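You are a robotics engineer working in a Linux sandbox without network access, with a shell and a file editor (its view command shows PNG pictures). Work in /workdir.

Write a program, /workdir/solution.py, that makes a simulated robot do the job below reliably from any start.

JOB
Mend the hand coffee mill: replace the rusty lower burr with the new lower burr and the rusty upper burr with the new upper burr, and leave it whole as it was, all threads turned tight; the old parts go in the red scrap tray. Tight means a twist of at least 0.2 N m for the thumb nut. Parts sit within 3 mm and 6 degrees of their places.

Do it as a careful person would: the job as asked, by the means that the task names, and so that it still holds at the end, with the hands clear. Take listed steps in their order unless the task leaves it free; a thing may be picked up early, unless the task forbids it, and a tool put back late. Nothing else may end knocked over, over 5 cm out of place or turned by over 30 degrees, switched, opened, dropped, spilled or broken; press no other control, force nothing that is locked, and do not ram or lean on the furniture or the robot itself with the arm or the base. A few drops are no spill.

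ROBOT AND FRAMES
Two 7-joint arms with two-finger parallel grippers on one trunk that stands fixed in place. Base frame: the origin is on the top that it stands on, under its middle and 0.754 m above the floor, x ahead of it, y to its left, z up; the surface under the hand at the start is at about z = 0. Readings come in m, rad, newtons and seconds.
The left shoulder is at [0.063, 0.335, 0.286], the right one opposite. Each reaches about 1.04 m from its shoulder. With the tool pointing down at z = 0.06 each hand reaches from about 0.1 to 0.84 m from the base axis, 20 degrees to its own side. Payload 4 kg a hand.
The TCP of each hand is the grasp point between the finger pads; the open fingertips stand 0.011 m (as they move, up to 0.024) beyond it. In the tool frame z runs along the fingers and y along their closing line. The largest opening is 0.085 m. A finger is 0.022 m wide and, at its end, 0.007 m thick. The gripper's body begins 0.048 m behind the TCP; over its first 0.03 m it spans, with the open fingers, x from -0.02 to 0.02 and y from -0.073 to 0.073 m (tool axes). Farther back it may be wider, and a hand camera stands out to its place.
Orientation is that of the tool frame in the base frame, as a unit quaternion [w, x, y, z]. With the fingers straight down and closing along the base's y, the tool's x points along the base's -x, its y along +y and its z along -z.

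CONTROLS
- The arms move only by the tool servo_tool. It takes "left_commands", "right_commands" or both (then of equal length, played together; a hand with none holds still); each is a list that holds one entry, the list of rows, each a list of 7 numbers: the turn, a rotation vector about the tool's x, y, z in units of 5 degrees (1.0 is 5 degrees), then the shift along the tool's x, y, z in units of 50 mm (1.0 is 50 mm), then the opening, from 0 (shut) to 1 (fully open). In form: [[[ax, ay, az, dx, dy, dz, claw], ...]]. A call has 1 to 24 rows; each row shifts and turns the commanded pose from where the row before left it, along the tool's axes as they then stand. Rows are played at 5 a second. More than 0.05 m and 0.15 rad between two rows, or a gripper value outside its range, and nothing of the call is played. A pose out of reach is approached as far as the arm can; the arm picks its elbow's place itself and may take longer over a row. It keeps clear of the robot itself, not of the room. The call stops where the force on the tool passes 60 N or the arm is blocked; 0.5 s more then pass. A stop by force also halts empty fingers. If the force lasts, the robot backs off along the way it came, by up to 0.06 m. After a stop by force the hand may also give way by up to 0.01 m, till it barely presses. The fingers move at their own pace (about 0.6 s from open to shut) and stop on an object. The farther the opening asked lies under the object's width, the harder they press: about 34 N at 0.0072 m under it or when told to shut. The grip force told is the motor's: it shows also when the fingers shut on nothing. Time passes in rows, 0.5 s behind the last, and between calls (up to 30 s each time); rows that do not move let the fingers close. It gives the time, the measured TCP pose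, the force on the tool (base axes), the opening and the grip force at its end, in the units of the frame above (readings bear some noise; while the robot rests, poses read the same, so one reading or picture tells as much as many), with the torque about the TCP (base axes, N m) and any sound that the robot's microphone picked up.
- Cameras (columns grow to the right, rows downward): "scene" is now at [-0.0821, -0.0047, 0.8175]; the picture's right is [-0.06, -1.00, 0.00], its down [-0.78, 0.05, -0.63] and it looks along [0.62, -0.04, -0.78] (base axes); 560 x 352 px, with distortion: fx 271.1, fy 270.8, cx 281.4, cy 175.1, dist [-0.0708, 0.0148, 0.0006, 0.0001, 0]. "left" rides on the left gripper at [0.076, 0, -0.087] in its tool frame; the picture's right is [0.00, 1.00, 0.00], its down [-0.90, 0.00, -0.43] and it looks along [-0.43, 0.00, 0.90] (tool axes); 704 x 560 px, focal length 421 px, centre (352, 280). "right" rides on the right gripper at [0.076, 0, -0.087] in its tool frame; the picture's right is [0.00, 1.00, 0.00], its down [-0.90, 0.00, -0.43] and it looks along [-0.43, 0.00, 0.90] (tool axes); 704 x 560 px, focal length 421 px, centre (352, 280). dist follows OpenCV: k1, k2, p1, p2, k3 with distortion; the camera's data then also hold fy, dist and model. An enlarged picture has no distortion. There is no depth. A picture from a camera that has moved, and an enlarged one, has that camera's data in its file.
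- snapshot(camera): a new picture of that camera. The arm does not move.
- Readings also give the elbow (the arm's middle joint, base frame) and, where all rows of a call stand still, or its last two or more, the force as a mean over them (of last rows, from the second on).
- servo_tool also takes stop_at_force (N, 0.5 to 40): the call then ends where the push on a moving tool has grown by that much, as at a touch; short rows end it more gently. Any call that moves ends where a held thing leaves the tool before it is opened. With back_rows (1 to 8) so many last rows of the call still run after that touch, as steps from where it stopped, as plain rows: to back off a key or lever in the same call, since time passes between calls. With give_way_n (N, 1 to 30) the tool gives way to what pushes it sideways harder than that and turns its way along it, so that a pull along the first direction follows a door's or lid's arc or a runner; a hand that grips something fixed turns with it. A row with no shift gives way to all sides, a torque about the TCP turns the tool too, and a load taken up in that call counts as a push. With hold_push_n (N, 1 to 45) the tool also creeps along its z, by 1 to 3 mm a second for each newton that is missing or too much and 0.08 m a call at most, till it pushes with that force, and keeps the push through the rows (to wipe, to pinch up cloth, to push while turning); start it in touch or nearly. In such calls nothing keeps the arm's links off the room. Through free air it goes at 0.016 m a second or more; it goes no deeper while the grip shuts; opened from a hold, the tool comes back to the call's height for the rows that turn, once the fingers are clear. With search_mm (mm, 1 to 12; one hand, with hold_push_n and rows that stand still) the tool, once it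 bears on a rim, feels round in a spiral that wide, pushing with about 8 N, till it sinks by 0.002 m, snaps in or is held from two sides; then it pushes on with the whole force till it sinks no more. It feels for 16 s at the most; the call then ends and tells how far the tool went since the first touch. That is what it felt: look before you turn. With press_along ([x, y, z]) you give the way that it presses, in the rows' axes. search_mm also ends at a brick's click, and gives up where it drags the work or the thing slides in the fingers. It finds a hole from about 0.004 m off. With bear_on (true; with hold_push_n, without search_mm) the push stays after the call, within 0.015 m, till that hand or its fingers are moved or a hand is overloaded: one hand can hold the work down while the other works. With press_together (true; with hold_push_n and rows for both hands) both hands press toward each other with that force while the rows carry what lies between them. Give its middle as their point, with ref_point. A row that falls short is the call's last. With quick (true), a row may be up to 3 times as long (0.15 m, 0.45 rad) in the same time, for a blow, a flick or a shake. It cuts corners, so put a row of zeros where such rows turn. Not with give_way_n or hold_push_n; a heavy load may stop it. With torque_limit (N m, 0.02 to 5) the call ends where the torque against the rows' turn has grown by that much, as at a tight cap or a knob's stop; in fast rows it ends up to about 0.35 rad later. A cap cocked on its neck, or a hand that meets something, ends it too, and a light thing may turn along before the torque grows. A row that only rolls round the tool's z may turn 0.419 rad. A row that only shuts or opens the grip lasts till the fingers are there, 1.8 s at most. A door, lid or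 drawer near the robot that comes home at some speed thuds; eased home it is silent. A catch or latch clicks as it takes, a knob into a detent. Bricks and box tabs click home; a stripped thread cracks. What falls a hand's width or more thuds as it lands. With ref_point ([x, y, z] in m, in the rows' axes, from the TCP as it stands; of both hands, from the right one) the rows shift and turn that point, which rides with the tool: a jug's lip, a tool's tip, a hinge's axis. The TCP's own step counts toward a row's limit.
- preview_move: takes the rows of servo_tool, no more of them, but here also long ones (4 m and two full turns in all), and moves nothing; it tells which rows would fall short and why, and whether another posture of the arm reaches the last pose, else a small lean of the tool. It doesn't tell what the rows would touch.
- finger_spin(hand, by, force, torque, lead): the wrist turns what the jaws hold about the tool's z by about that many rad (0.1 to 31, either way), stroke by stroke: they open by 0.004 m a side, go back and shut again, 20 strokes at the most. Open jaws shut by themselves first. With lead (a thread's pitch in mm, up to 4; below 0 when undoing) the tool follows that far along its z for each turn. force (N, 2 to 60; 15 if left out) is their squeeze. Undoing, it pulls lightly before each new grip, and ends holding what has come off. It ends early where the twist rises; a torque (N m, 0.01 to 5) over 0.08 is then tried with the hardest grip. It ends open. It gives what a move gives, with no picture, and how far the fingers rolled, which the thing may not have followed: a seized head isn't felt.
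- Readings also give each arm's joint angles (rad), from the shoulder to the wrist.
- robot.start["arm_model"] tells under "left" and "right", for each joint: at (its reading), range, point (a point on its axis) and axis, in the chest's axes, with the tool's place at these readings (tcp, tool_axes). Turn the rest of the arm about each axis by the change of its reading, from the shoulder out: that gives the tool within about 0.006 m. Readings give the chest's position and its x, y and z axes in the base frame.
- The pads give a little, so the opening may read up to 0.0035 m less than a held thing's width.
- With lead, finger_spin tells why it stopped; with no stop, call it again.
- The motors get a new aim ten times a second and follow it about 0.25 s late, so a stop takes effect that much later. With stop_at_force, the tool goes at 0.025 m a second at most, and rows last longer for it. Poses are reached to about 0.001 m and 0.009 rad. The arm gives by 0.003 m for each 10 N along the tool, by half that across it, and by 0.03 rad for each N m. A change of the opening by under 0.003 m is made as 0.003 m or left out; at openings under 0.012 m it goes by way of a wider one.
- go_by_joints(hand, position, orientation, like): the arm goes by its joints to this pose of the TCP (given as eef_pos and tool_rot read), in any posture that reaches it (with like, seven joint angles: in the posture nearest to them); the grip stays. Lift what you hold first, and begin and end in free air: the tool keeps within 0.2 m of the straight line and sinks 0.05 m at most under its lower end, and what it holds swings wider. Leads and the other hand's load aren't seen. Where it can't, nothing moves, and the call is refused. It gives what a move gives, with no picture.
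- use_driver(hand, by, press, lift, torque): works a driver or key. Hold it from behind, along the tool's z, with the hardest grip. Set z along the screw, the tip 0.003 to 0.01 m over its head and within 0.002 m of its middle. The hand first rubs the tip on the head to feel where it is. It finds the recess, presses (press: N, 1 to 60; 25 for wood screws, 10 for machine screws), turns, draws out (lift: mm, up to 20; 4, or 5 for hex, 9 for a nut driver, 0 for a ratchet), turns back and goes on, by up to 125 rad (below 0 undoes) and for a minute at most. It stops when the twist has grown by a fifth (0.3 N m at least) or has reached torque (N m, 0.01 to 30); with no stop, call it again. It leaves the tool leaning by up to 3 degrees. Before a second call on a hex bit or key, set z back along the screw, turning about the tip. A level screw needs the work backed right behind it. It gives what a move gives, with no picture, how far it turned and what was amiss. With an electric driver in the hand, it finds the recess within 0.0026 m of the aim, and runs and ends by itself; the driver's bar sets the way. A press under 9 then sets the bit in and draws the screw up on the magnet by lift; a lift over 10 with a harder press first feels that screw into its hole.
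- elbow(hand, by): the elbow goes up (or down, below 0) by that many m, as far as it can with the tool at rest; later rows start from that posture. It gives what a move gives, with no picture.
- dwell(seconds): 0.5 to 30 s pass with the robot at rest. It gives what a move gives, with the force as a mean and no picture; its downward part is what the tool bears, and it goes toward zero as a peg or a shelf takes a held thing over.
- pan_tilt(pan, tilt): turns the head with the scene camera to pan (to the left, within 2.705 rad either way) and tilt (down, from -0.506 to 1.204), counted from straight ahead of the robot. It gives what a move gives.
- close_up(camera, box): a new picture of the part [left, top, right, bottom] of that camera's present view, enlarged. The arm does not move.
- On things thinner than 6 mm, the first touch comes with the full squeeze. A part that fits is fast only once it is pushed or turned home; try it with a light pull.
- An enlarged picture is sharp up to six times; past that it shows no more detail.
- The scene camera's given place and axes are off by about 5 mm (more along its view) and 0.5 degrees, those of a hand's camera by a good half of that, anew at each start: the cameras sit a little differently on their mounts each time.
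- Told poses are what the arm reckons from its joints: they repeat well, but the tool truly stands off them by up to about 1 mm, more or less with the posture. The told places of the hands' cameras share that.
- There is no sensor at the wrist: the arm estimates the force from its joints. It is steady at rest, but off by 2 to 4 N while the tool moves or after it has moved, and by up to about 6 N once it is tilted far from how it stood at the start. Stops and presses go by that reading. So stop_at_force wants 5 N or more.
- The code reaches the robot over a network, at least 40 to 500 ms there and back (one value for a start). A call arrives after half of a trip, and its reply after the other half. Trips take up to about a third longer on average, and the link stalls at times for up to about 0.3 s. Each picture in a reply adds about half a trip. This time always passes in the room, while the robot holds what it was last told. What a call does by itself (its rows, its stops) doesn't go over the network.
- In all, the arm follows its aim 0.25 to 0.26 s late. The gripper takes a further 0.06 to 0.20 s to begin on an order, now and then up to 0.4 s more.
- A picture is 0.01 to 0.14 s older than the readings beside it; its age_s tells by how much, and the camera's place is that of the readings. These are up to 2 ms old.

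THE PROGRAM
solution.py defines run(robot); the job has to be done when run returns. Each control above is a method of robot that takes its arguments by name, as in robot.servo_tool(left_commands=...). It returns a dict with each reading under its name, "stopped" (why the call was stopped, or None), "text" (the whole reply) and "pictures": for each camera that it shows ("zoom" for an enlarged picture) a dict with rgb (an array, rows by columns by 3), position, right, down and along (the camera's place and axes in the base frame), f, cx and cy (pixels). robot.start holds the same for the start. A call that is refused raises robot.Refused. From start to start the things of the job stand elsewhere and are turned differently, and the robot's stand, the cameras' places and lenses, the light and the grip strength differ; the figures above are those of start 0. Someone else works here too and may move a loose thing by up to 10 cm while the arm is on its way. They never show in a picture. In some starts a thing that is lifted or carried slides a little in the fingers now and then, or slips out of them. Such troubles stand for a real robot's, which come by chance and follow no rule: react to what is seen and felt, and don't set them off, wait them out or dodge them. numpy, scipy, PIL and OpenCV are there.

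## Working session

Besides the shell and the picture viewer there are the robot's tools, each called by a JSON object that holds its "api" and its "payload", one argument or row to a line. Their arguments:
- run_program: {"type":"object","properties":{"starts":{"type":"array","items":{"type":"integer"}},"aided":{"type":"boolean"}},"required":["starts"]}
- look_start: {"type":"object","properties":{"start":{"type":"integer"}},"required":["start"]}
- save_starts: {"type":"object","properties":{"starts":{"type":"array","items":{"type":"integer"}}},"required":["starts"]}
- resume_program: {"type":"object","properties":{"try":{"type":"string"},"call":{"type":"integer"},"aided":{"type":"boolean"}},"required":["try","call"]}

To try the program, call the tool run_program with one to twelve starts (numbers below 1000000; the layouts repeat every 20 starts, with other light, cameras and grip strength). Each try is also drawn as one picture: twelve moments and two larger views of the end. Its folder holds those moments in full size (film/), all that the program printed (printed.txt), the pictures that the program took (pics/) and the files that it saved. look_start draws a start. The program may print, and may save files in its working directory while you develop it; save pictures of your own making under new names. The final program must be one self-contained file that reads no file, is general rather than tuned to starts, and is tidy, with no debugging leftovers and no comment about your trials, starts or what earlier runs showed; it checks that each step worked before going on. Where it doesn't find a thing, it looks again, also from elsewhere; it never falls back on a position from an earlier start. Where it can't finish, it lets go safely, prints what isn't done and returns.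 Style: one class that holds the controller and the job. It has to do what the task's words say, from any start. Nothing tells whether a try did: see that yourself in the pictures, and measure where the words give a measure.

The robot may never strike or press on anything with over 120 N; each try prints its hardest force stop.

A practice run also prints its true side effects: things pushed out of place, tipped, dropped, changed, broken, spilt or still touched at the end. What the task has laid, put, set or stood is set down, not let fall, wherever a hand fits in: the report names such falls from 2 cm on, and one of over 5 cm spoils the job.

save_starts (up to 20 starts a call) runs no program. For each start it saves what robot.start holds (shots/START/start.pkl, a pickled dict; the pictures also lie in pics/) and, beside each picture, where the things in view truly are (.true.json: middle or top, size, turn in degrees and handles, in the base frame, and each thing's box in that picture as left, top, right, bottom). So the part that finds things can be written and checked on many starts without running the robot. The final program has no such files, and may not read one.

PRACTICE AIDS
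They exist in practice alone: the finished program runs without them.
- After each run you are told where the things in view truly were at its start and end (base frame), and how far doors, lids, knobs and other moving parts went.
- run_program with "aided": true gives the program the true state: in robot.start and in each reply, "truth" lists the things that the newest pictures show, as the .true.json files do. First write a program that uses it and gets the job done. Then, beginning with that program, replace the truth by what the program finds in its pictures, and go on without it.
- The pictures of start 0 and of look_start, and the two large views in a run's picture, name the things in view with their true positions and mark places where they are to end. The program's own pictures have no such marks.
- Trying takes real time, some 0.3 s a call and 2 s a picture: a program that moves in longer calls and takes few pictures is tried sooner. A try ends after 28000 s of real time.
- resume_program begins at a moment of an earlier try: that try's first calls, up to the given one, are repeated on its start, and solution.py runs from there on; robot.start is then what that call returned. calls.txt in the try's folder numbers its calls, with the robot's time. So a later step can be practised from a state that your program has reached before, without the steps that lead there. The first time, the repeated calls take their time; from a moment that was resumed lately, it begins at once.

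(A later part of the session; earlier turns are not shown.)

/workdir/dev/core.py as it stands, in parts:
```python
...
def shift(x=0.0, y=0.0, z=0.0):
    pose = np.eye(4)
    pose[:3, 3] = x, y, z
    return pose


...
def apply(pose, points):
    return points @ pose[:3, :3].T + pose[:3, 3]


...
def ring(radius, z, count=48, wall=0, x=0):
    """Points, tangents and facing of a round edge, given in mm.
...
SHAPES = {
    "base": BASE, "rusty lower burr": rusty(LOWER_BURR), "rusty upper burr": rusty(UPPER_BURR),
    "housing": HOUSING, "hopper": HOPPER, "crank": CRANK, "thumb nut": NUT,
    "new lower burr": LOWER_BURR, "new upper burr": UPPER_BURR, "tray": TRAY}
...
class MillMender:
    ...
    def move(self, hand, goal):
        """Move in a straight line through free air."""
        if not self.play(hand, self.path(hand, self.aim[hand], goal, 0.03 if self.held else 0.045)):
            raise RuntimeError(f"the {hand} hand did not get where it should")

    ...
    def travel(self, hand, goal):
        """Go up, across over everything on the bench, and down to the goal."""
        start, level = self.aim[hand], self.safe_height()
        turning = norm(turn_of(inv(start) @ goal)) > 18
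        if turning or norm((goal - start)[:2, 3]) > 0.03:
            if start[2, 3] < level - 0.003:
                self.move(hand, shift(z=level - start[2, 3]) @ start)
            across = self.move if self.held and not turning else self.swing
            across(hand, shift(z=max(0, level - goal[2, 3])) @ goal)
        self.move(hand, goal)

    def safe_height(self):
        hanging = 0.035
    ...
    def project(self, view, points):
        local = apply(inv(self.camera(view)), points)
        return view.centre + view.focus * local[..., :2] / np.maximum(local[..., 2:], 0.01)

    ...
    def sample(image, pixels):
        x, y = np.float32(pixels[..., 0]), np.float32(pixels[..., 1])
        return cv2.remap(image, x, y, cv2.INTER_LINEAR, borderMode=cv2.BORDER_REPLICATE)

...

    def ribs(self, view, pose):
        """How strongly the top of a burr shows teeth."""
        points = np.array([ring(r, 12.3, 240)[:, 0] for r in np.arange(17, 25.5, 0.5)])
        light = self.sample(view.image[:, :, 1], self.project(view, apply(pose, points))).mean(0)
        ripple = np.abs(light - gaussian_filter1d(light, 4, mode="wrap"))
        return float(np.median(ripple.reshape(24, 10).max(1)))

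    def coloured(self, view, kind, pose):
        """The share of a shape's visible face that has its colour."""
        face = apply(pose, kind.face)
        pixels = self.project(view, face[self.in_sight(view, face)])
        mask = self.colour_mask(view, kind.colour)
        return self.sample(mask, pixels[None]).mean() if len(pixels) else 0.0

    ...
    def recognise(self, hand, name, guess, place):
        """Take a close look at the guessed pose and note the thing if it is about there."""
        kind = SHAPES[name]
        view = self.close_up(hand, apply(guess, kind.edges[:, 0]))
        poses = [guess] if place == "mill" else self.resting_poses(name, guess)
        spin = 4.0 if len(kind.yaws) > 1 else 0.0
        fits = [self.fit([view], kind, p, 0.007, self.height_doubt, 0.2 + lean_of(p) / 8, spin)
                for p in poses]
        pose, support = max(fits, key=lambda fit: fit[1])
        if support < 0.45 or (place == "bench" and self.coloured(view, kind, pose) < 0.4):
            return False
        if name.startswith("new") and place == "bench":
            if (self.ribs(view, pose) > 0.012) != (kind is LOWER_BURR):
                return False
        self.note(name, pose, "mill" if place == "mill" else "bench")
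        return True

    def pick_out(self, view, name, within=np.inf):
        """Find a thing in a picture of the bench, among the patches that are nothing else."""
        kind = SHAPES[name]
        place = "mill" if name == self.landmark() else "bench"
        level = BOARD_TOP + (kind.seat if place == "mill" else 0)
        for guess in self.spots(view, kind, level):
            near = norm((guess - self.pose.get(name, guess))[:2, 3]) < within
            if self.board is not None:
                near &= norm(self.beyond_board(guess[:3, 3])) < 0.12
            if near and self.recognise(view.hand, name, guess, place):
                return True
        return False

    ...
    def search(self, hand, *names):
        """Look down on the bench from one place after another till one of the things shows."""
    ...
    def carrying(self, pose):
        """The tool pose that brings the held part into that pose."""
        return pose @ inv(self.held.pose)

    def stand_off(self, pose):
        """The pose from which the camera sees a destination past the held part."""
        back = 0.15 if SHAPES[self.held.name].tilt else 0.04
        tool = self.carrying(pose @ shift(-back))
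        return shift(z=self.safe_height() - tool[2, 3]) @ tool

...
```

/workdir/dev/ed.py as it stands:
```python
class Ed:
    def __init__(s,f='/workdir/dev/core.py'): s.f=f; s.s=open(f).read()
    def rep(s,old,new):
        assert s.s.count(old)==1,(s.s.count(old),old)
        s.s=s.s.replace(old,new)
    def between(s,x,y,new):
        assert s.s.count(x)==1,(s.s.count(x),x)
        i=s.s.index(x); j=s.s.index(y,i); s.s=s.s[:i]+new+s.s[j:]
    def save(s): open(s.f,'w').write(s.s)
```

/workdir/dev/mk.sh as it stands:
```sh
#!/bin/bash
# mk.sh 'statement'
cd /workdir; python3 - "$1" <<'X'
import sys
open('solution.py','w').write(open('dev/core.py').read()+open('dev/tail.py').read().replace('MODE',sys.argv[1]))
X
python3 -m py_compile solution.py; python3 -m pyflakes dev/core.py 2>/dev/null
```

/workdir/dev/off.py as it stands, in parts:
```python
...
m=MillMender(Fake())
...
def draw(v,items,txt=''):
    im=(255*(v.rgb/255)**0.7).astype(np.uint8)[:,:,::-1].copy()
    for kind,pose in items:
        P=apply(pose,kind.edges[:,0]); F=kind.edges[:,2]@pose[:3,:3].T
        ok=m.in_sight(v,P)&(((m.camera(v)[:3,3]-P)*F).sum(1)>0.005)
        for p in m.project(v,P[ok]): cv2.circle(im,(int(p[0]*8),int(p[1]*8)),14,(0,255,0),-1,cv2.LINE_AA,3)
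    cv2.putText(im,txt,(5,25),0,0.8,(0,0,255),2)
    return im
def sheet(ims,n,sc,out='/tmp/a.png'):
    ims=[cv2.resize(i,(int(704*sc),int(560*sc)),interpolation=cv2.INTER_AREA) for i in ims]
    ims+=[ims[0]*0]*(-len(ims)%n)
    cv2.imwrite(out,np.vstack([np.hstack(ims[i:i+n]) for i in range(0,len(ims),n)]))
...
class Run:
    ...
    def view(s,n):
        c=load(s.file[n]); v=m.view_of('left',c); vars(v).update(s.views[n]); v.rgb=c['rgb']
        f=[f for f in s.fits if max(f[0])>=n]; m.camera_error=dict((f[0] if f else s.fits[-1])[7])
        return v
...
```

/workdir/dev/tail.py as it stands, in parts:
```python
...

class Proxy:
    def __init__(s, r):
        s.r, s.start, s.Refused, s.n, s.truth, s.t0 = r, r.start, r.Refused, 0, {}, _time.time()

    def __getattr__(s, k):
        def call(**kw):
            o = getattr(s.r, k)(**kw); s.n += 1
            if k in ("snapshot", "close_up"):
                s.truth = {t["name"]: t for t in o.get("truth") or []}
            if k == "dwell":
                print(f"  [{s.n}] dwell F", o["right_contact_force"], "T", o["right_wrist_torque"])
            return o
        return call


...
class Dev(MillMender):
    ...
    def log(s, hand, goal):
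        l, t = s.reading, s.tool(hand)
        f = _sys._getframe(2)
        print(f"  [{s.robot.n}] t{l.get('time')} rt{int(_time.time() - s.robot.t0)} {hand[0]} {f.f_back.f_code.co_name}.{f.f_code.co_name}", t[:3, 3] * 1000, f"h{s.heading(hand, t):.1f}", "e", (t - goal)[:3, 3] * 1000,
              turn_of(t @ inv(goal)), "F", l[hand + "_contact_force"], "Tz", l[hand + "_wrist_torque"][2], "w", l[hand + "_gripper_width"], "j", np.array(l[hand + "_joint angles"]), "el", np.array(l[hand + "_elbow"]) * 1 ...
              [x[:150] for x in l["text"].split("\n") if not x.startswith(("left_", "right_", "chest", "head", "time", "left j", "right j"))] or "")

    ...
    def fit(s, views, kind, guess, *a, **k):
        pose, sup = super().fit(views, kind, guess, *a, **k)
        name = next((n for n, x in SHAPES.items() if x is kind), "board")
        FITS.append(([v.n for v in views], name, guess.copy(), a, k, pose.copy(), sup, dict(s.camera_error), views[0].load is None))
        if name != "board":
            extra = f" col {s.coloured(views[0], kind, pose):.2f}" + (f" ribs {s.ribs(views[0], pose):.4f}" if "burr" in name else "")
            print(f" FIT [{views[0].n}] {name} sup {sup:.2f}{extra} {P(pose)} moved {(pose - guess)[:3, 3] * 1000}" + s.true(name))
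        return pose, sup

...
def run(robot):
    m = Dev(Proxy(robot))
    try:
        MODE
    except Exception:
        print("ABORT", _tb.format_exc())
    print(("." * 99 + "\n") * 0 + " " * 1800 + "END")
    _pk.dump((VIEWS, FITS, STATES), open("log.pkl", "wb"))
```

```bash
cd /workdir; grep -v travel.move runs/011_start0/printed.txt | cut -c1-200 | sed 's/TRUE.*//; s/F \[.*w 0\.[0-9]*//' | uniq | head -48; for s in 1 19; do grep -E "CALIB|TURNED|FIT.*burr" runs/011_start$s/printed.txt | cut -c1-200; done; sed -n 1,14p runs/011_start0/calls.txt
```

```text
  [3] t6.2 rt5 r stand_by.travel [ 449.8 -370.3  359.9] h59.9 e [-0.2 -0.3 -0.1] [ 0.1  0.  -0.1]  j [-0.5  0.1 -0.1  1.7 -0.4  1.4  1.6] el [ 10.3 -35.9  70.3] 
  [9] t23.0 rt19 l search.travel [421.7 120.4 408.8] h-0.1 e [ 0.3 -0.3  0.4] [-0.1  0.2 -0.1]  j [ 0.3  0.  -0.4  1.6  0.3  1.2 -0.8] el [ 6.2 33.6 70.7] 
 FIT [12] hopper sup 0.87 col 0.92 [505.5  17.4 166.7] lean 0.0 yaw -0.0 moved [-0.6  1.   2.7] 
  [13] t30.6 rt27 l find.travel [425.1  17.9 314.7] h0.0 e [-0.3 -0.5  0.2] [0.1 0.1 0. ]  j [ 1.8  0.2  0.8  2.   1.   0.7 -1.8] el [ 4.3 23.  69.4] 
 FIT [15] hopper sup 0.88 col 0.83 [503.6  17.5 166. ] lean 0.0 yaw 0.0 moved [-1.9  0.2  2. ] 
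 FIT [15] hopper sup 0.88 col 0.83 [503.6  17.5 166. ] lean 0.0 yaw 0.0 moved [-0.  0.  2.] 
  [17] t38.6 rt34 l find.travel [511.9  22.8 309.3] h30.0 e [ 0.9 -0.2 -0.7] [0.1 0.  0. ]  j [ 0.8  0.6  0.4  1.1 -0.2  1.5 -1. ] el [23.2 16.4 63.2] 
 FIT [19] hopper sup 0.88 col 0.84 [506.8  18.1 165.9] lean 0.1 yaw 0.0 moved [3.3 0.6 1.9] 
 FIT [19] hopper sup 0.87 col 0.84 [506.9  18.1 165.9] lean 0.1 yaw 0.0 moved [0.  0.  1.9] 
  [20] t47.4 rt42 l find.travel [508.1   9.  310.4] h-90.0 e [0.2 0.1 0.4] [ 0.1 -0.1 -0. ]  j [ 0.7  0.6  0.2  1.  -0.1  1.5  1. ] el [24.4 18.  63.3] 
 FIT [22] hopper sup 0.84 col 0.73 [502.7  18.  166.1] lean 0.0 yaw 0.0 moved [-4.2 -0.1  2.1] 
 FIT [22] hopper sup 0.84 col 0.73 [502.7  18.  166.1] lean 0.0 yaw 0.0 moved [-0.  -0.   2.1] 
  [24] t54.5 rt48 l find.travel [503.9  98.1 314.8] h-89.9 e [0.2 0.  0.3] [-0.1 -0.   0.1]  j [-0.3  0.5 -0.4  1.7 -0.8  1.1  1.9] el [23.3 39.2 66.4] 
 FIT [26] hopper sup 0.88 col 0.92 [502.5  20.3 166.4] lean 0.0 yaw 0.0 moved [-0.1  2.3  2.4] 
 FIT [26] hopper sup 0.88 col 0.92 [502.5  20.3 166.4] lean 0.0 yaw 0.0 moved [0.  0.  2.4] 
CALIB left [-1.9  0.4  2.4] [0.05, -0.03, 0.0] mill [504.6  19.3  12. ] lean 0.0 yaw -0.0  
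  [27] t59.3 rt53 l stand_by.travel [450.7 369.1 360. ] h-60.3 e [ 0.7 -0.9  0. ] [-0.1  0.1 -0.3]  j [-0.6  0.1 -0.1  1.6 -0.4  1.4  1.6] el [10.3 36.3 70.3] 
  [30] t70.3 rt63 r search.travel [ 422.4 -121.3  408.7] h0.2 e [-0.1  0.7 -0.6] [-0.  -0.1  0.2]  j [ 0.2  0.  -0.5  1.6  0.3  1.2 -0.8] el [  6.2 -33.6  70.7] 
 FIT [33] hopper sup 0.74 col 0.88 [502.1  23.6 166.9] lean 0.1 yaw -0.0 moved [-0.5 -3.2  2.9] 
  [35] t78.3 rt71 r find.travel [504.   13.3 309.9] h-70.0 e [ 0.3  0.2 -0.1] [-0.2 -0.  -0. ]  j [ 0.9  0.6  0.5  1.  -0.3  1.6 -1.7] el [ 22.7 -13.6  62. ] 
 FIT [37] hopper sup 0.77 col 0.85 [507.2  20.6 167.2] lean 0.0 yaw -0.0 moved [ 5.1 -3.   3.2] 
 FIT [37] hopper sup 0.77 col 0.85 [507.2  20.6 167.2] lean 0.0 yaw -0.0 moved [ 0.  -0.   3.2] 
  [38] t92.8 rt82 r find.travel [498.2  26.  310.5] h159.9 e [ 0.  -0.1  0.5] [-0.2  0.  -0.1]  j [ 0.9  0.6  0.4  1.  -0.2  1.6  2.3] el [ 23.1 -13.9  61.9] 
 FIT [40] hopper sup 0.83 col 0.91 [502.5  17.8 167.2] lean 0.1 yaw -0.0 moved [-4.7 -2.8  3.2] 
 FIT [40] hopper sup 0.83 col 0.91 [502.5  17.8 167.2] lean 0.1 yaw 0.0 moved [-0.   0.   3.2] 
  [41] t101.8 rt90 r find.travel [511.5  23.4 309.8] h44.8 e [ 0.2 -0.2 -0.2] [-0.2  0.2 -0.2]  j [ 0.8  0.7  0.3  0.9 -0.2  1.6  0.2] el [ 25.2 -15.2  61.5] 
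 FIT [43] hopper sup 0.84 col 0.88 [502.4  22.9 167.5] lean 0.0 yaw -0.0 moved [-0.1  5.1  3.5] 
 FIT [43] hopper sup 0.84 col 0.88 [502.4  22.9 167.5] lean 0.0 yaw -0.0 moved [0.  0.  3.5] 
  [45] t111.4 rt99 r find.travel [477.1 -52.7 316.3] h70.1 e [-0.  -0.1  0.6] [0.  0.  0.1]  j [-0.3  0.3 -0.6  2.  -1.   0.7  1.7] el [ 15.5 -36.9  69.4] 
 FIT [47] hopper sup 0.77 col 0.92 [500.3  18.9 166.8] lean 0.0 yaw -0.0 moved [-2.1 -4.1  2.8] 
 FIT [47] hopper sup 0.77 col 0.92 [500.3  18.8 166.9] lean 0.1 yaw -0.0 moved [-0.  -0.   2.9] 
CALIB right [ 2.6 -0.6  3.4] [0.08, 0.1, -0.0] mill [504.1  20.2  12. ] lean 0.0 yaw -0.0  
 TURNED board [481.   21.3  11.8] lean 0.1 yaw 0.3 [(0.43, 0), (0.29, -21), (0.27, 19)]
  [48] t117.8 rt105 r measure_crank.travel [495.5  -8.1 372.8] h70.1 e [-0.4  0.3 -0.5] [ 0.1 -0.   0.1]  j [ 0.4  0.3 -0.1  1.4 -0.3  1.1  0.8] el [ 18.  -28.8  
 TURNED board [503.4  20.2 224. ] lean 0.0 yaw -90.2 [(0.67, -90), (0.38, 144), (0.38, 90), (0.38, -87), (0.38, -117)]
  [52] t128.6 rt117 r search.travel [ 422.2 -122.2  409.5] h0.1 e [-0.3 -0.2  0.2] [ 0.1 -0.2  0.1]  j [ 0.5 -0.  -0.2  1.6  0.3  1.2 -0.8] el [  6.  -33.6  70.7] 
 FIT [55] new lower burr sup 0.59 col 1.00 ribs 0.0033 [ 543.1 -249.6   12.3] lean 0.1 yaw -0.0 moved [-0.1  0.8  0.3] 
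 FIT [56] new lower burr sup 0.74 col 1.00 ribs 0.0112 [ 483.8 -174.9   11.9] lean 0.0 yaw -0.0 moved [ 0.  -0.1 -0.1] 
 FIT [57] new lower burr sup 0.16 col 1.00 ribs 0.0031 [ 243.5 -166.1    0. ] lean 0.0 yaw 0.0 moved [-7.3  0.6  0. ] 
 FIT [58] new lower burr sup 0.28 col 1.00 ribs 0.0164 [ 466.9 -407.    -0.1] lean 0.0 yaw 0.0 moved [-11.1  -0.7  -0.1] 
  [60] t143.4 rt134 r search.travel [ 502.  -447.9  409.6] h90.1 e [ 0.  -0.4  0.3] [-0.2 -0.   0.1]  j [-0.8  0.5 -0.6  1.  -0.1  1.8  1.8] el [ 20.3 -48.9  64.8] 
 FIT [63] new lower burr sup 0.73 col 1.00 ribs 0.0941 [ 484.5 -173.7   11.2] lean 0.1 yaw 0.0 moved [ 1.5 -3.1 -0.8] 
  [66] t157.2 rt147 r search.travel [ 422.8 -121.7  409.2] h0.2 e [ 0.3  0.3 -0.1] [-0.   0.   0.2]  j [ 0.2  0.  -0.5  1.6  0.3  1.2 -0.8] el [  6.3 -33.6  70.7] 
 FIT [69] new upper burr sup 0.81 col 1.00 ribs 0.0030 [ 543.2 -249.5   12. ] lean 0.0 yaw 0.0 moved [-1.2  0.3 -0. ] 
  [71] t169.0 rt159 r stand_by.travel [ 449.8 -370.   359.6] h60.1 e [-0.2  0.  -0.4] [-0.1 -0.1  0.1]  j [-0.5  0.1 -0.   1.7 -0.4  1.3  1.6] el [ 10.3 -35.8  70.4
  [74] t179.3 rt167 l search.travel [421.8 120.4 407.9] h0.0 e [ 0.4 -0.3 -0.5] [0.2 0.  0. ]  j [ 0.2  0.  -0.5  1.6  0.3  1.2 -0.8] el [ 6.3 33.6 70.7] 
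 FIT [77] tray sup 0.62 col 0.75 [544.7 274.9  11. ] lean 0.1 yaw 90.3 moved [-1.8  1.2 -1. ] 
                                                                                                                                                                                                        
CALIB left [-2.3 -1.  -3.7] [0.04, -0.06, 0.0] mill [555.  -30.2  12. ] lean 0.0 yaw -0.0  TRUE [0.555, -0.03, 0.191] [0.164, 0.218] yaw 90.0 tilt 0
CALIB right [-0.6 -1.7  2.3] [0.11, -0.07, -0.0] mill [555.2 -29.6  12. ] lean 0.0 yaw -0.0  TRUE [0.555, -0.03, 0.191] [0.164, 0.218] yaw 90.0 tilt 0
 TURNED board [529.3 -34.3  12.3] lean 0.1 yaw 0.2 [(0.45, 0), (0.44, 0), (0.3, -16), (0.27, 18)]
 TURNED board [554.7 -29.6 224. ] lean 0.0 yaw -90.3 [(0.68, -90), (0.38, 178), (0.38, 174), (0.37, 140), (0.37, 111)]
 FIT [55] new lower burr sup 0.40 col 1.00 ribs 0.0988 [ 676.2 -277.9    0. ] lean 0.0 yaw -0.0 moved [ 4.5 -3.2  0. ] TRUE [0.674, -0.278, 0.013] [-0.001, 0.027] yaw -77.0 tilt 14
 FIT [55] new lower burr sup 0.74 col 1.00 ribs 0.1023 [ 671.4 -276.1    6.3] lean 14.8 yaw 0.0 moved [-0.3 -1.3 -0.4] TRUE [0.674, -0.278, 0.013] [-0.001, 0.027] yaw -77.0 tilt 14
 FIT [58] new upper burr sup 0.35 col 0.86 ribs 0.0542 [ 673.3 -277.4    0.3] lean 0.0 yaw -0.0 moved [ 1.6 -4.5  0.3] TRUE [0.595, -0.3, 0.023] [0.012, 0.034] yaw 90.0 tilt 0
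 FIT [58] new upper burr sup 0.60 col 0.92 ribs 0.0966 [ 671.3 -276.     6.5] lean 13.7 yaw 0.0 moved [-0.5 -3.  -0.2] TRUE [0.595, -0.3, 0.023] [0.012, 0.034] yaw 90.0 tilt 0
 FIT [59] new upper burr sup 0.84 col 1.00 ribs 0.0027 [ 594.7 -298.8   11.8] lean 0.0 yaw 0.0 moved [ 0.4  2.  -0.2] TRUE [0.595, -0.3, 0.023] [0.012, 0.034] yaw 90.0 tilt 0
CALIB left [-0.6  0.6 -1.5] [-0.04, -0.0, 0.0] mill [505.3  19.3  12. ] lean 0.0 yaw -0.0  TRUE [0.505, 0.02, 0.191] [0.164, 0.218] yaw 90.0 tilt 0
CALIB right [ 0.2 -1.9  1.4] [0.13, -0.01, -0.01] mill [505.5  19.7  12. ] lean 0.0 yaw -0.0  TRUE [0.505, 0.02, 0.191] [0.164, 0.218] yaw 90.0 tilt 0
 TURNED board [481.   20.3  11.8] lean 0.1 yaw -0.3 [(0.58, 0), (0.57, 0), (0.56, 0), (0.3, -18), (0.25, 28)]
 TURNED board [505.4  19.7 224. ] lean 0.0 yaw -90.4 [(0.78, -90), (0.77, -90), (0.38, -93), (0.37, 124), (0.37, 88)]
 FIT [55] new lower burr sup 0.59 col 1.00 ribs 0.0021 [ 544.3 -250.8   12.2] lean 0.1 yaw -0.0 moved [-1.4  1.6  0.2] TRUE [0.638, -0.241, 0.007] [0.0, 0.013] yaw -92.0 tilt 0
 FIT [56] new lower burr sup 0.76 col 1.00 ribs 0.0422 [ 637.8 -242.6   -0.7] lean 0.1 yaw -0.0 moved [ 6.  -0.7 -0.7] TRUE [0.638, -0.241, 0.007] [0.0, 0.013] yaw -92.0 tilt 0
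 FIT [56] new lower burr sup 0.62 col 1.00 ribs 0.0517 [ 634.3 -241.1    5.9] lean 5.5 yaw -0.0 moved [ 2.6  0.8 -0.1] TRUE [0.638, -0.241, 0.007] [0.0, 0.013] yaw -92.0 tilt 0
 FIT [59] new upper burr sup 0.85 col 1.00 ribs 0.0020 [ 544.4 -251.    12. ] lean 0.0 yaw 0.0 moved [-0.3  0.3 -0. ] TRUE [0.545, -0.25, 0.023] [0.012, 0.034] yaw 90.0 tilt 0
1 2.1 s go_by_joints
2 4.1 s go_by_joints
3 6.2 s go_by_joints
4 7.3 s servo_tool
5 10.1 s go_by_joints
6 12.9 s go_by_joints
7 15.7 s go_by_joints
8 19.0 s go_by_joints
9 23.0 s go_by_joints
10 24.2 s servo_tool
11 24.6 s snapshot
12 25.4 s close_up
13 30.6 s go_by_joints
14 31.8 s servo_tool
```

```bash
cd /workdir/dev; python3 - <<'E'
from off import *
ims=[]
for d in ('011_start0','011_start1','011_start19','010_start14'):
    r=Run(d)
    for f in r.fits:
        if 'burr' in f[1] and f[6]>0.7:
            v=r.view(f[0][0]); pose=f[5]
            pts=np.array([ring(x,12.3,240)[:,0] for x in np.arange(15,26.5,0.5)])
            L=m.sample(v.image[:,:,1],m.project(v,apply(pose,pts))).mean(0)
            S=np.abs(np.fft.rfft(L))/120
            print(d,f[0],f[1],'%.4f'%m.ribs(v,pose),S[15:].argmax()+15,S[[24,48,72]]*1000,np.median(S[15:80])*1000)
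            ims.append(draw(v,[],d+str(f[0])))
sheet(ims,5,0.4)
E
```

```text
011_start0 [56] new lower burr 0.0112 24 [7.65 1.46 0.7 ] 0.544181
011_start0 [63] new lower burr 0.0941 23 [24.73 24.88  1.04] 0.57660395
011_start0 [69] new upper burr 0.0030 66 [0.23 0.35 0.15] 0.1751671
011_start1 [55] new lower burr 0.1023 21 [2.47 8.19 3.69] 3.3593907
011_start1 [59] new upper burr 0.0027 16 [0.3  0.11 0.08] 0.15754792
011_start19 [56] new lower burr 0.0422 23 [5.59 8.51 0.79] 1.0486493
011_start19 [59] new upper burr 0.0020 57 [0.25 0.05 0.04] 0.10549707
010_start14 [37] new lower burr 0.1046 21 [18.41 21.45  9.39] 4.037625
010_start14 [40] new upper burr 0.0020 23 [0.21 0.14 0.06] 0.09399942
```

View /tmp/a.png

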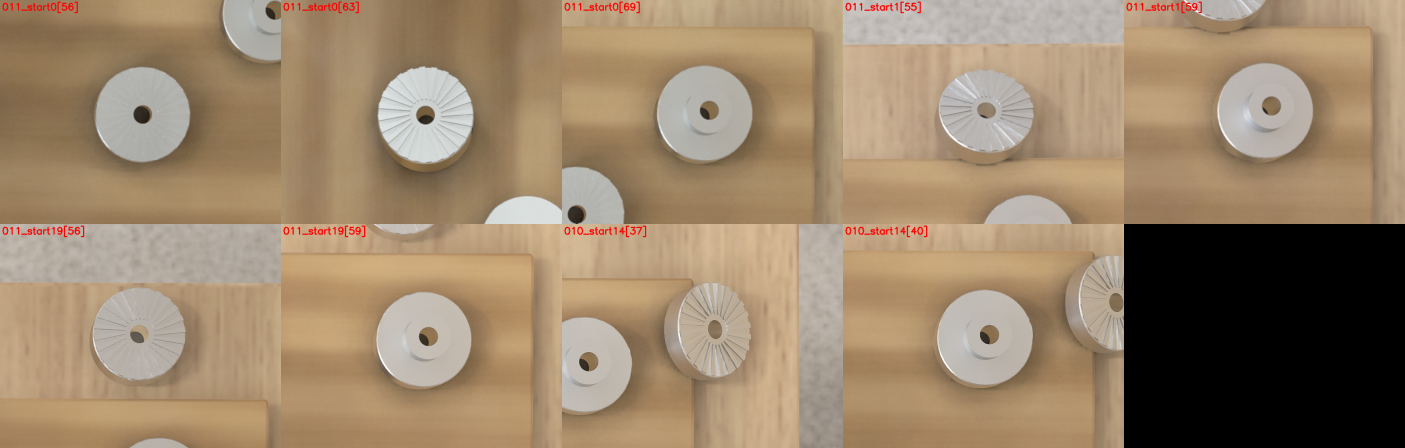

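```bash
cd /workdir/dev; python3 - <<'E'
from ed import Ed
e=Ed()
e.between('    def ribs','    def coloured','''    def teeth(self, view, pose):
        """How strongly the top of a burr shows its 24 teeth."""
        points = np.array([ring(r, 12.3, 240)[:, 0] for r in np.arange(18, 26.5, 0.25)])
        light = self.sample(view.image[:, :, 1], self.project(view, apply(pose, points))).mean(0)
        fine, coarse = (gaussian_filter1d(light, blur, mode="wrap") for blur in (0.8, 4))
        return float(np.median(np.ptp((fine - coarse).reshape(24, 10), axis=1)))

''')
e.rep('self.ribs(view, pose) > 0.012','self.teeth(view, pose) > 0.007')
e.rep('''            across(hand, shift(z=max(0, level - goal[2, 3])) @ goal)
        self.move(hand, goal)
''','''            across(hand, shift(z=max(0, level - goal[2, 3])) @ goal)
        if not np.allclose(self.aim[hand], goal, atol=1e-4):
            self.move(hand, goal)
''')
e.rep('guess[:3, 3])) < 0.12','guess[:3, 3])) < 0.1')
e.rep('''        back = 0.15 if SHAPES[self.held.name].tilt else 0.04
        tool = self.carrying(pose @ shift(-back))''','''        tool = self.carrying(pose @ shift(-SHAPES[self.held.name].back))''')
e.save()
t=Ed('/workdir/dev/tail.py')
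t.rep('''    print(("." * 99 + "\\n") * 0 + " " * 1800 + "END")\n''','')
t.rep('ribs {s.ribs(','teeth {s.teeth(')
t.rep('''class Proxy:''','''_print, _log = print, open("log.txt", "w")


def print(*a):
    _print(*a, file=_log, flush=True)
    if not str(a[0]).startswith((" ", "STEP", "CALIB")):
        _print(" ".join(map(str, a))[-260:])


class Proxy:''')
t.save()
E
python3 - <<'E'
from off import *
for d in ('011_start0','011_start1','011_start19','010_start14'):
    r=Run(d)
    for f in r.fits:
        if 'burr' in f[1] and f[6]>0.5:
            v=r.view(f[0][0]); print(d,f[0],f[1],'%.2f %.4f'%(f[6],m.teeth(v,f[5])))
E
./mk.sh 'm.mend()'
```

```text
011_start0 [55] new lower burr 0.59 0.0030
011_start0 [56] new lower burr 0.74 0.0145
011_start0 [63] new lower burr 0.73 0.1015
011_start0 [69] new upper burr 0.81 0.0029
011_start1 [55] new lower burr 0.74 0.1035
011_start1 [58] new upper burr 0.60 0.0910
011_start1 [59] new upper burr 0.84 0.0024
011_start19 [55] new lower burr 0.59 0.0020
011_start19 [56] new lower burr 0.76 0.0385
011_start19 [56] new lower burr 0.62 0.0430
011_start19 [59] new upper burr 0.85 0.0018
010_start14 [36] new lower burr 0.60 0.0022
010_start14 [37] new lower burr 0.73 0.1106
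010_start14 [40] new upper burr 0.86 0.0017
```

{"api": "run_program", "payload": {
  "starts": [0,1,14,19],
  "aided": true
}}

```text
start 0: the program ran to its end; ended at 1061 s after 503 calls; force stops 0; side effects: none; picture: runs/012_start0/film.png
truly, at the start (base frame, m): new lower burr middle [0.486, -0.175, 0.019], turned 176.0 degrees; new upper burr middle [0.545, -0.25, 0.023], turned 90.0 degrees; burr housing middle [0.505, 0.02, 0.139], turned 90.0 degrees; bean hopper middle [0.505, 0.02, 0.191], turned 90.0 degrees; mill crank middle [0.505, 0.064, 0.246], turned 90.0 degrees; thumb nut middle [0.505, 0.02, 0.247], turned 90.0 degrees; rusty upper burr middle [0.505, 0.02, 0.14], turned 90.0 degrees; mill scrap top [0.545, 0.275, 0.016], turned 90.0 degrees; coffee mill leaflet middle [0.175, 0.02, 0.133], turned 90.0 degrees; coffee mill base middle [0.508, 0.02, 0.131], turned 90.0 degrees
truly, at the end (base frame, m): new lower burr middle [0.505, 0.02, 0.123], turned 159.0 degrees; new upper burr middle [0.505, 0.02, 0.14], turned 90.0 degrees; burr housing middle [0.505, 0.018, 0.139], turned 90.0 degrees; bean hopper middle [0.505, 0.017, 0.191], turned 89.0 degrees; mill crank middle [0.507, 0.063, 0.246], turned 88.0 degrees; thumb nut middle [0.505, 0.02, 0.247], turned 56.0 degrees; rusty lower burr middle [0.547, 0.304, 0.023], turned 91.0 degrees; rusty upper burr middle [0.546, 0.242, 0.027], turned 90.0 degrees; mill scrap top [0.546, 0.275, 0.016], turned 90.0 degrees; coffee mill base middle [0.508, 0.02, 0.131], turned 90.0 degrees; oak work board middle [0.48, 0.02, 0.006], turned 90.0 degrees; red scrap tray middle [0.546, 0.275, 0.025], turned 90.0 degrees; coffee mill leaflet middle [0.175, 0.02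, 0.133], turned 90.0 degrees
end()
    ~~~~~~^^
  File "solution.py", line 968, in mend
    self.tighten("right")
    ~~~~~~~~~~~~^^^^^^^^^
  File "solution.py", line 924, in tighten
    raise RuntimeError("the thumb nut does not get tight")
RuntimeError: the thumb nut does not get tight

start 1: the program ran to its end; ended at 999 s after 505 calls; force stops 0; side effects: none; picture: runs/012_start1/film.png
truly, at the start (base frame, m): new lower burr middle [0.674, -0.278, 0.013], turned -77.0 degrees; new upper burr middle [0.595, -0.3, 0.023], turned 90.0 degrees; burr housing middle [0.555, -0.03, 0.139], turned 90.0 degrees; bean hopper middle [0.555, -0.03, 0.191], turned 90.0 degrees; mill crank middle [0.555, 0.014, 0.246], turned 90.0 degrees; thumb nut middle [0.555, -0.03, 0.247], turned 90.0 degrees; mill scrap top [0.595, 0.225, 0.016], turned 90.0 degrees; coffee mill leaflet middle [0.225, -0.03, 0.133], turned 90.0 degrees; coffee mill base middle [0.558, -0.03, 0.131], turned 90.0 degrees; oak work board middle [0.53, -0.03, 0.006], turned 90.0 degrees
truly, at the end (base frame, m): new lower burr middle [0.555, -0.031, 0.123], turned -78.0 degrees; new upper burr middle [0.555, -0.03, 0.14], turned 90.0 degrees; burr housing middle [0.556, -0.032, 0.139], turned 90.0 degrees; bean hopper middle [0.556, -0.033, 0.191], turned 90.0 degrees; mill crank middle [0.557, 0.013, 0.246], turned 87.0 degrees; thumb nut middle [0.555, -0.03, 0.247], turned 56.0 degrees; rusty lower burr middle [0.594, 0.258, 0.023], turned 89.0 degrees; rusty upper burr middle [0.593, 0.19, 0.027], turned 90.0 degrees; mill scrap top [0.594, 0.226, 0.016], turned 90.0 degrees; coffee mill base middle [0.558, -0.03, 0.131], turned 90.0 degrees; oak work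 board middle [0.53, -0.03, 0.006], turned 90.0 degrees; red scrap tray middle [0.594, 0.226, 0.025], turned 90.0 degrees; coffee mill leaflet middle [0.225, -0.03, 0.133], turned 90.0 degrees
end()
    ~~~~~~^^
  File "solution.py", line 968, in mend
    self.tighten("right")
    ~~~~~~~~~~~~^^^^^^^^^
  File "solution.py", line 924, in tighten
    raise RuntimeError("the thumb nut does not get tight")
RuntimeError: the thumb nut does not get tight

start 14: the program ran to its end; ended at 868 s after 505 calls; force stops 0; side effects: none; picture: runs/012_start14/film.png
truly, at the start (base frame, m): new lower burr middle [0.566, -0.326, 0.017], turned 93.0 degrees; new upper burr middle [0.545, -0.25, 0.023], turned 90.0 degrees; burr housing middle [0.505, 0.02, 0.139], turned 90.0 degrees; bean hopper middle [0.505, 0.02, 0.191], turned 90.0 degrees; mill crank middle [0.505, 0.064, 0.246], turned 90.0 degrees; thumb nut middle [0.505, 0.02, 0.247], turned 90.0 degrees; rusty upper burr middle [0.505, 0.02, 0.14], turned 90.0 degrees; mill scrap top [0.545, 0.275, 0.016], turned 90.0 degrees; coffee mill base middle [0.508, 0.02, 0.131], turned 90.0 degrees; red scrap tray middle [0.545, 0.275, 0.025], turned 90.0 degrees; coffee mill leaflet middle [0.175, 0.02, 0.133], turned 90.0 degrees; oak work board middle [0.48, 0.02, 0.006], turned 90.0 degrees
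truly, at the end (base frame, m): new upper burr middle [0.506, 0.02, 0.14], turned 90.0 degrees; burr housing middle [0.507, 0.019, 0.139], turned 90.0 degrees; bean hopper middle [0.508, 0.019, 0.191], turned 91.0 degrees; mill crank middle [0.508, 0.063, 0.246], turned 87.0 degrees; thumb nut middle [0.506, 0.02, 0.247], turned 54.0 degrees; rusty lower burr middle [0.545, 0.308, 0.023], turned 90.0 degrees; rusty upper burr middle [0.544, 0.24, 0.027], turned 90.0 degrees; mill scrap top [0.545, 0.275, 0.016], turned 90.0 degrees; coffee mill base middle [0.508, 0.02, 0.131], turned 90.0 degrees; oak work board middle [0.48, 0.02, 0.006], turned 90.0 degrees; red scrap tray middle [0.545, 0.275, 0.025], turned 90.0 degrees; coffee mill leaflet middle [0.175, 0.02, 0.133], turned 90.0 degrees
end()
    ~~~~~~^^
  File "solution.py", line 968, in mend
    self.tighten("right")
    ~~~~~~~~~~~~^^^^^^^^^
  File "solution.py", line 924, in tighten
    raise RuntimeError("the thumb nut does not get tight")
RuntimeError: the thumb nut does not get tight

start 19: the program ran to its end; ended at 948 s after 504 calls; force stops 0; side effects: none; picture: runs/012_start19/film.png
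truly, at the start (base frame, m): new lower burr middle [0.638, -0.241, 0.007], turned -92.0 degrees; new upper burr middle [0.545, -0.25, 0.023], turned 90.0 degrees; burr housing middle [0.505, 0.02, 0.139], turned 90.0 degrees; bean hopper middle [0.505, 0.02, 0.191], turned 90.0 degrees; mill crank middle [0.505, 0.064, 0.246], turned 90.0 degrees; thumb nut middle [0.505, 0.02, 0.247], turned 90.0 degrees; rusty upper burr middle [0.505, 0.02, 0.14], turned 90.0 degrees; mill scrap top [0.545, 0.275, 0.016], turned 90.0 degrees; coffee mill leaflet middle [0.175, 0.02, 0.133], turned 90.0 degrees; coffee mill base middle [0.508, 0.02, 0.131], turned 90.0 degrees; oak work board middle [0.48, 0.02, 0.006], turned 90.0 degrees
truly, at the end (base frame, m): new lower burr middle [0.506, 0.019, 0.123], turned -57.0 degrees; new upper burr middle [0.506, 0.02, 0.14], turned 89.0 degrees; burr housing middle [0.506, 0.018, 0.139], turned 90.0 degrees; bean hopper middle [0.507, 0.017, 0.191], turned 90.0 degrees; mill crank middle [0.507, 0.063, 0.246], turned 88.0 degrees; thumb nut middle [0.506, 0.019, 0.247], turned 57.0 degrees; rusty lower burr middle [0.547, 0.306, 0.023], turned 90.0 degrees; rusty upper burr middle [0.547, 0.242, 0.027], turned 91.0 degrees; mill scrap top [0.547, 0.276, 0.016], turned 90.0 degrees; coffee mill base middle [0.508, 0.019, 0.131], turned 90.0 degrees; oak work board middle [0.48, 0.02, 0.006], turned 90.0 degrees; red scrap tray middle [0.547, 0.276, 0.025], turned 90.0 degrees; coffee mill leaflet middle [0.175, 0.02, 0.133], turned 90.0 degrees
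end()
    ~~~~~~^^
  File "solution.py", line 968, in mend
    self.tighten("right")
    ~~~~~~~~~~~~^^^^^^^^^
  File "solution.py", line 924, in tighten
    raise RuntimeError("the thumb nut does not get tight")
RuntimeError: the thumb nut does not get tight
```

```bash
cd /workdir; cat > dev/lg.sh <<'E'
#!/bin/bash
# lg.sh run from to : compact log between call numbers
python3 - "$@" <<'X'
import sys,re
a,b=int(sys.argv[2]),int(sys.argv[3]); n=0
for l in open(f'/workdir/runs/{sys.argv[1]}/log.txt'):
    m=re.search(r'\[(\d+)\]',l)
    if m: n=int(m.group(1))
    if a<=n<=b:
        l=re.sub(r' j \[.*?\] el \[.*?\]','',l); l=re.sub(r' rt\d+','',l); l=re.sub(r' +',' ',l).replace('[ ','[').replace(', ',',')
        l=re.sub(r'stopped in row (\d+) \(\w+ hand\): ',r'STOP\1 ',l); l=re.sub(r'; the commanded.*','',l).replace('the force on the tool changed by as much as was asked','force')
        print(l.strip()[:230])
X
E
chmod +x dev/lg.sh; grep -n -E "STEP|Trying" runs/012_start0/log.txt; grep Trying runs/012*/log.txt; dev/lg.sh 012_start0 285 345
```

```text
45:STEP ('right', 'thumb nut', 'bench') call 49 cpu 4
81:STEP ('right', 'crank', 'bench') call 86 cpu 4
98:STEP ('left', 'hopper', 'bench') call 103 cpu 5
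119:STEP ('left', 'housing', 'bench') call 131 cpu 6
137:STEP ('left', 'rusty upper burr', 'tray') call 152 cpu 6
156:STEP ('left', 'rusty lower burr', 'tray') call 172 cpu 7
175:STEP ('right', 'new lower burr', 'mill') call 192 cpu 7
195:STEP ('right', 'new upper burr', 'mill') call 213 cpu 7
213:STEP ('left', 'housing', 'mill') call 232 cpu 8
232:STEP ('left', 'hopper', 'mill') call 252 cpu 9
250:STEP ('right', 'crank', 'mill') call 271 cpu 9
270:STEP ('right', 'thumb nut', 'mill') call 293 cpu 9
FIT [285] hopper sup 0.82 col 0.97 [504.1 18.2 163.9] lean 0.0 yaw -90.0 moved [-0.2 0.8 -0.1] TRUE [0.505,0.018,0.191] [0.164,0.218] yaw 89.0 tilt 0
FIT [286] crank sup 0.74 col 1.00 [504.1 18. 281.1] lean 1.3 yaw -90.2 moved [-0.4 0. -0.4] TRUE [0.505,0.06,0.305] [0.283,0.327] yaw 90.0 tilt 0
[287] t696.2 r travel.move [504.1 37.8 288.3] h-90.0 e [-0.3 -0.1 -1.3] [-0.1 0. 0.2] F [1.2,0.1,-1.9] Tz 0.03 w 0.014
[288] t699.0 r lower.feel [504.1 37.7 276. ] h-90.0 e [-0.3 -0.2 26.1] [-0.2 0.1 0.2] F [-0.4,-0.8,1.1] Tz 0.06 w 0.014 ["STOP9 force
[289] t706.3 r put.thread_on [503.9 40.7 249.3] h-90.2 e [-0.5 2.8 -26.7] [-0.6 -0.2 0.1] F [1.3,0.2,1.1] Tz 0.11 w 0.014 ['the right tool went since the first touch: [-0.0001,0.0031,-0.0264]','STOP3 it sank and bears again,or is 
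[290] t707.5 r lower.feel [503.9 40.7 249.3] h-90.2 e [0. 0. 0.9] [0. -0. 0.] F [1.2,-0.2,0.9] Tz 0.11 w 0.014
[291] t708.8 r let_go.fingers [503.7 40.8 248. ] h-90.2 e [-0.2 0.1 -0.4] [0. -0. 0.] F [0.3,0.7,0.4] Tz 0.11 w 0.036
[292] t710.3 r travel.move [503.2 38.9 311. ] h-90.1 e [-0.9 -0.3 0.5] [0.3 -0. 0.1] F [1.4,-0.3,-1.3] Tz -0.06 w 0.036
FIT [293] crank sup 0.74 col 0.94 [504. 20.3 224.5] lean 0.0 yaw -90.1 moved [-0.1 2.1 0.5] TRUE [0.505,0.064,0.244] [0.22,0.269] yaw 90.0 tilt 3
STEP ('right','thumb nut','mill') call 293 cpu 9
[294] t720.7 r find.travel [384.3 -91.4 309.5] h69.8 e [0.4 0.1 -0.5] [-0.2 -0. -0.2] F [1.0,0.0,-0.7] Tz -0.12 w 0.036
[295] t722.9 r travel.move [383.4 -91.3 98.1] h69.8 e [-0.5 0.2 -1. ] [-0.2 0.1 -0.2] F [0.9,0.2,-0.1] Tz -0.02 w 0.042
FIT [296] thumb nut sup 0.74 col 1.00 [383.6 -91.2 11.6] lean 0.0 yaw 70.0 moved [-0.3 0.3 -0.4] TRUE [0.385,-0.091,0.021] [0.012,0.03] yaw 31.0 tilt 0
[297] t724.9 r travel.move [383.6 -91.2 82.9] h69.8 e [0. 0. -1.2] [-0.2 0.1 -0.2] F [0.0,-0.7,0.6] Tz 0.01 w 0.042
[298] t729.0 r close_in.feel [383.6 -91.4 38.6] h69.8 e [0. -0.2 -0.5] [-0.2 -0. -0.2] F [0.9,-0.1,0.0] Tz 0.0 w 0.042
[299] t731.1 r grip.fingers [383.4 -91.5 38.4] h69.8 e [-0.2 -0.3 -0.7] [-0.2 0.1 -0.2] F [0.8,0.0,0.2] Tz 0.0 w 0.0276
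[300] t733.3 r lift.feel [383.7 -91.4 68.9] h69.8 e [0.1 -0.2 -0.2] [-0.2 -0. -0.2] F [-0.3,0.0,-2.5] Tz -0.1 w 0.0276
[301] t736.0 r travel.move [383.2 -91.3 310.4] h69.8 e [-0.4 -0.1 0.4] [-0.2 -0. -0.2] F [-0.7,0.6,-1.6] Tz -0.07 w 0.0276
[302] t739.0 r travel.move [503.6 17.5 310.1] h69.8 e [-0.4 -0.4 0.1] [-0.2 0.1 -0.2] F [0.3,-0.2,-1.4] Tz 0.02 w 0.0276
FIT [303] hopper sup 0.81 col 0.90 [504. 18.6 163.9] lean 0.0 yaw -90.0 moved [-0. 0.4 -0.1] TRUE [0.505,0.018,0.191] [0.164,0.218] yaw 89.0 tilt 0
FIT [304] thumb nut sup 0.75 col 1.00 [503.3 16.8 282.6] lean 0.7 yaw 69.8 moved [-0.4 -0.9 -0.8] TRUE [0.505,0.017,0.293] [0.284,0.302] yaw 31.0 tilt 0
[305] t741.8 r travel.move [504. 18.6 289.8] h69.8 e [-0.2 -0.4 0.3] [-0.1 0. -0.2] F [-1.1,0.8,-0.9] Tz 0.08 w 0.0276
[306] t745.3 r lower.feel [503.8 19.8 268.9] h69.8 e [-0.4 0.8 1.6] [-0.1 -0.1 -0.2] F [-1.9,2.0,2.0] Tz 0.02 w 0.0276
[307] t746.7 r let_go.fingers [504.2 19.1 267.5] h69.8 e [0. 0.1 0.2] [-0.1 -0.1 -0.2] F [0.1,-0.3,0.1] Tz -0.01 w 0.042
[308] t748.2 r travel.move [504.2 18. 331.2] h69.8 e [0.2 -0.6 0.7] [-0.1 -0.1 -0.2] F [0.0,0.5,-0.4] Tz -0.02 w 0.042
FIT [309] thumb nut sup 0.75 col 1.00 [503.8 20.6 242.7] lean 0.0 yaw 69.8 moved [-0.2 2. -0.3] TRUE [0.505,0.02,0.252] [0.243,0.261] yaw 31.0 tilt 0
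[310] t750.1 r travel.move [504.4 18.5 316.2] h69.9 e [0.4 -0.1 0.7] [-0.3 -0. -0.1] F [-0.5,0.3,0.3] Tz 0.0 w 0.042
[311] t754.3 r close_in.feel [504.6 18.4 270.8] h69.8 e [0.6 -0.2 0.3] [-0.3 -0. -0.2] F [0.5,-1.1,0.9] Tz 0.16 w 0.042
[312] t755.4 r stroke.fingers [504.6 18.4 271. ] h69.8 e [0.6 -0.2 0.5] [-0.3 -0. -0.2] F [0.5,-1.1,1.0] Tz 0.17 w 0.042
[313] t758.1 r stroke.roll [503.9 18.7 270.5] h190.3 e [-0.1 0.1 0. ] [0. 0. 0.3] F [-0.5,0.2,-0.3] Tz 0.05 w 0.042
[314] t759.7 r grip.fingers [503.4 20.3 270.7] h190.2 e [-0.6 1.7 0.2] [0.2 0. 0.2] F [0.3,2.7,1.5] Tz 0.06 w 0.0276
[315] t765.3 r stroke.roll [503.9 19.8 269.2] h-110.2 e [-0.1 1.2 -0.3] [0.2 -0. -0.2] F [1.1,3.6,0.1] Tz -0.02 w 0.0276
[316] t766.9 r stroke.fingers [503.9 18.7 269.3] h-110.2 e [-0.1 0.1 -0.2] [0.1 0.1 -0.2] F [0.1,2.1,0.1] Tz 0.0 w 0.042
[317] t772.6 r stroke.roll [504.4 18.3 269.1] h189.9 e [0.4 -0.3 -0.4] [0.2 0. -0.1] F [0.4,1.3,0.1] Tz 0.04 w 0.042
[318] t774.0 r grip.fingers [504. 20.3 269.4] h189.9 e [-0. 1.7 -0.1] [0.4 -0.1 -0.1] F [0.4,2.8,-0.2] Tz 0.04 w 0.0276
[319] t779.5 r stroke.roll [504.1 20.1 267.6] h-109.7 e [0.1 1.5 -0.8] [0.3 0. 0.3] F [0.9,1.5,1.3] Tz 0.01 w 0.0276
[320] t780.9 r stroke.fingers [504.2 18.6 268. ] h-109.8 e [0.2 -0. -0.4] [0.3 0. 0.2] F [-0.2,0.7,-0.1] Tz -0.04 w 0.042
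[321] t786.6 r stroke.roll [504.6 18.6 268.2] h190.1 e [0.6 -0. -0.2] [0.2 0. 0.1] F [-0.1,0.1,-0.9] Tz 0.09 w 0.042
[322] t788.6 r grip.fingers [503.8 20.2 268.5] h190.0 e [-0.2 1.6 0.1] [0.5 0. -0. ] F [1.6,1.2,0.0] Tz 0.07 w 0.0276
[323] t794.2 r stroke.roll [504. 20.3 266.7] h-109.9 e [-0. 1.7 -0.7] [0.4 0. 0. ] F [2.1,1.5,0.1] Tz 0.04 w 0.0276
[324] t795.7 r stroke.fingers [503.9 19.1 267. ] h-110.0 e [-0.1 0.5 -0.4] [-0.2 0. 0. ] F [-0.6,0.7,0.3] Tz 0.02 w 0.042
[325] t801.3 r stroke.roll [504.1 18.3 266.6] h190.0 e [0.1 -0.3 -0.8] [0.2 -0.1 -0. ] F [0.5,0.7,-0.2] Tz 0.1 w 0.042
[326] t802.9 r grip.fingers [503.7 20.1 267.1] h189.9 e [-0.3 1.5 -0.3] [0.4 -0.1 -0.1] F [0.9,1.8,0.3] Tz 0.03 w 0.0276
[327] t808.4 r stroke.roll [503.9 20. 265.3] h-110.2 e [-0.1 1.4 -1. ] [0.2 -0.1 -0.2] F [2.0,3.5,1.1] Tz 0.1 w 0.0276
[328] t809.8 r stroke.fingers [503.9 19. 265.1] h-110.2 e [-0.1 0.4 -1.2] [-0.1 -0.1 -0.2] F [-1.1,0.6,-0.2] Tz 0.11 w 0.0416
[329] t816.1 r stroke.roll [504.4 20.1 265.5] h190.0 e [0.4 1.5 -0.8] [0.2 0. -0. ] F [0.2,0.6,-0.7] Tz -0.01 w 0.0416
[330] t818.2 r grip.fingers [504.3 20.3 265.4] h190.0 e [0.3 1.7 -0.9] [0.2 0. -0. ] F [1.9,3.0,-0.7] Tz -0.01 w 0.0276
[331] t823.1 r stroke.roll [503.7 20.3 264.4] h-4.4 e [-0.3 1.7 -0.9] [-0.1 -0.1 105.6] F [-0.6,2.1,-0.7] Tz -0.13 w 0.0276 ['STOP10 the torque grew by the amount asked
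[332] t824.3 r twist.roll [503.7 20.3 264.4] h-4.7 e [0. 0. 0.] [-0. 0. 1.2] F [-0.5,0.1,-0.5] Tz 0.29 w 0.0276
[333] dwell F [-0.6,0.0,-0.7] T [-0.07,-0.01,0.22]
[334] t826.9 r twist.roll [503.7 20.3 264.4] h-6.1 e [0. 0. 0.] [-0. -0.1 1.3] F [1.1,-0.2,-1.2] Tz 0.28 w 0.0276
[335] dwell F [1.0,-0.1,-1.1] T [-0.1,0.27,0.2]
[336] t829.6 r twist.roll [503.7 20.3 264.4] h-7.6 e [0. 0. 0.] [-0. -0.1 1.3] F [-0.4,0.7,0.4] Tz 0.31 w 0.0276
[337] dwell F [-0.5,0.9,0.4] T [-0.2,0.05,0.17]
[338] t832.2 r twist.roll [503.7 20.3 264.4] h-8.9 e [0. 0. 0.] [-0. -0.1 1.4] F [-0.1,0.6,1.1] Tz 0.36 w 0.0276
[339] dwell F [-0.3,0.8,1.5] T [-0.29,0.05,0.22]
[340] t834.8 r twist.roll [503.7 20.3 264.4] h-10.3 e [0. 0. 0.] [-0. -0.1 1.5] F [0.5,-0.4,0.7] Tz 0.32 w 0.0276
[341] dwell F [0.5,-0.4,0.7] T [-0.08,0.16,0.21]
[342] t837.5 r twist.roll [503.7 20.3 264.4] h-11.9 e [0. 0. 0.] [-0. 0. 1.4] F [0.8,0.0,-1.3] Tz 0.35 w 0.0276
[343] dwell F [0.9,0.5,-1.5] T [-0.14,0.22,0.19]
[344] t840.1 r twist.roll [503.6 20.3 264.4] h-13.4 e [-0.1 0. 0. ] [-0.1 0. 1.4] F [-0.5,0.0,-1.7] Tz 0.39 w 0.0276
[345] dwell F [-0.3,0.5,-1.8] T [-0.06,0.0,0.15]
```

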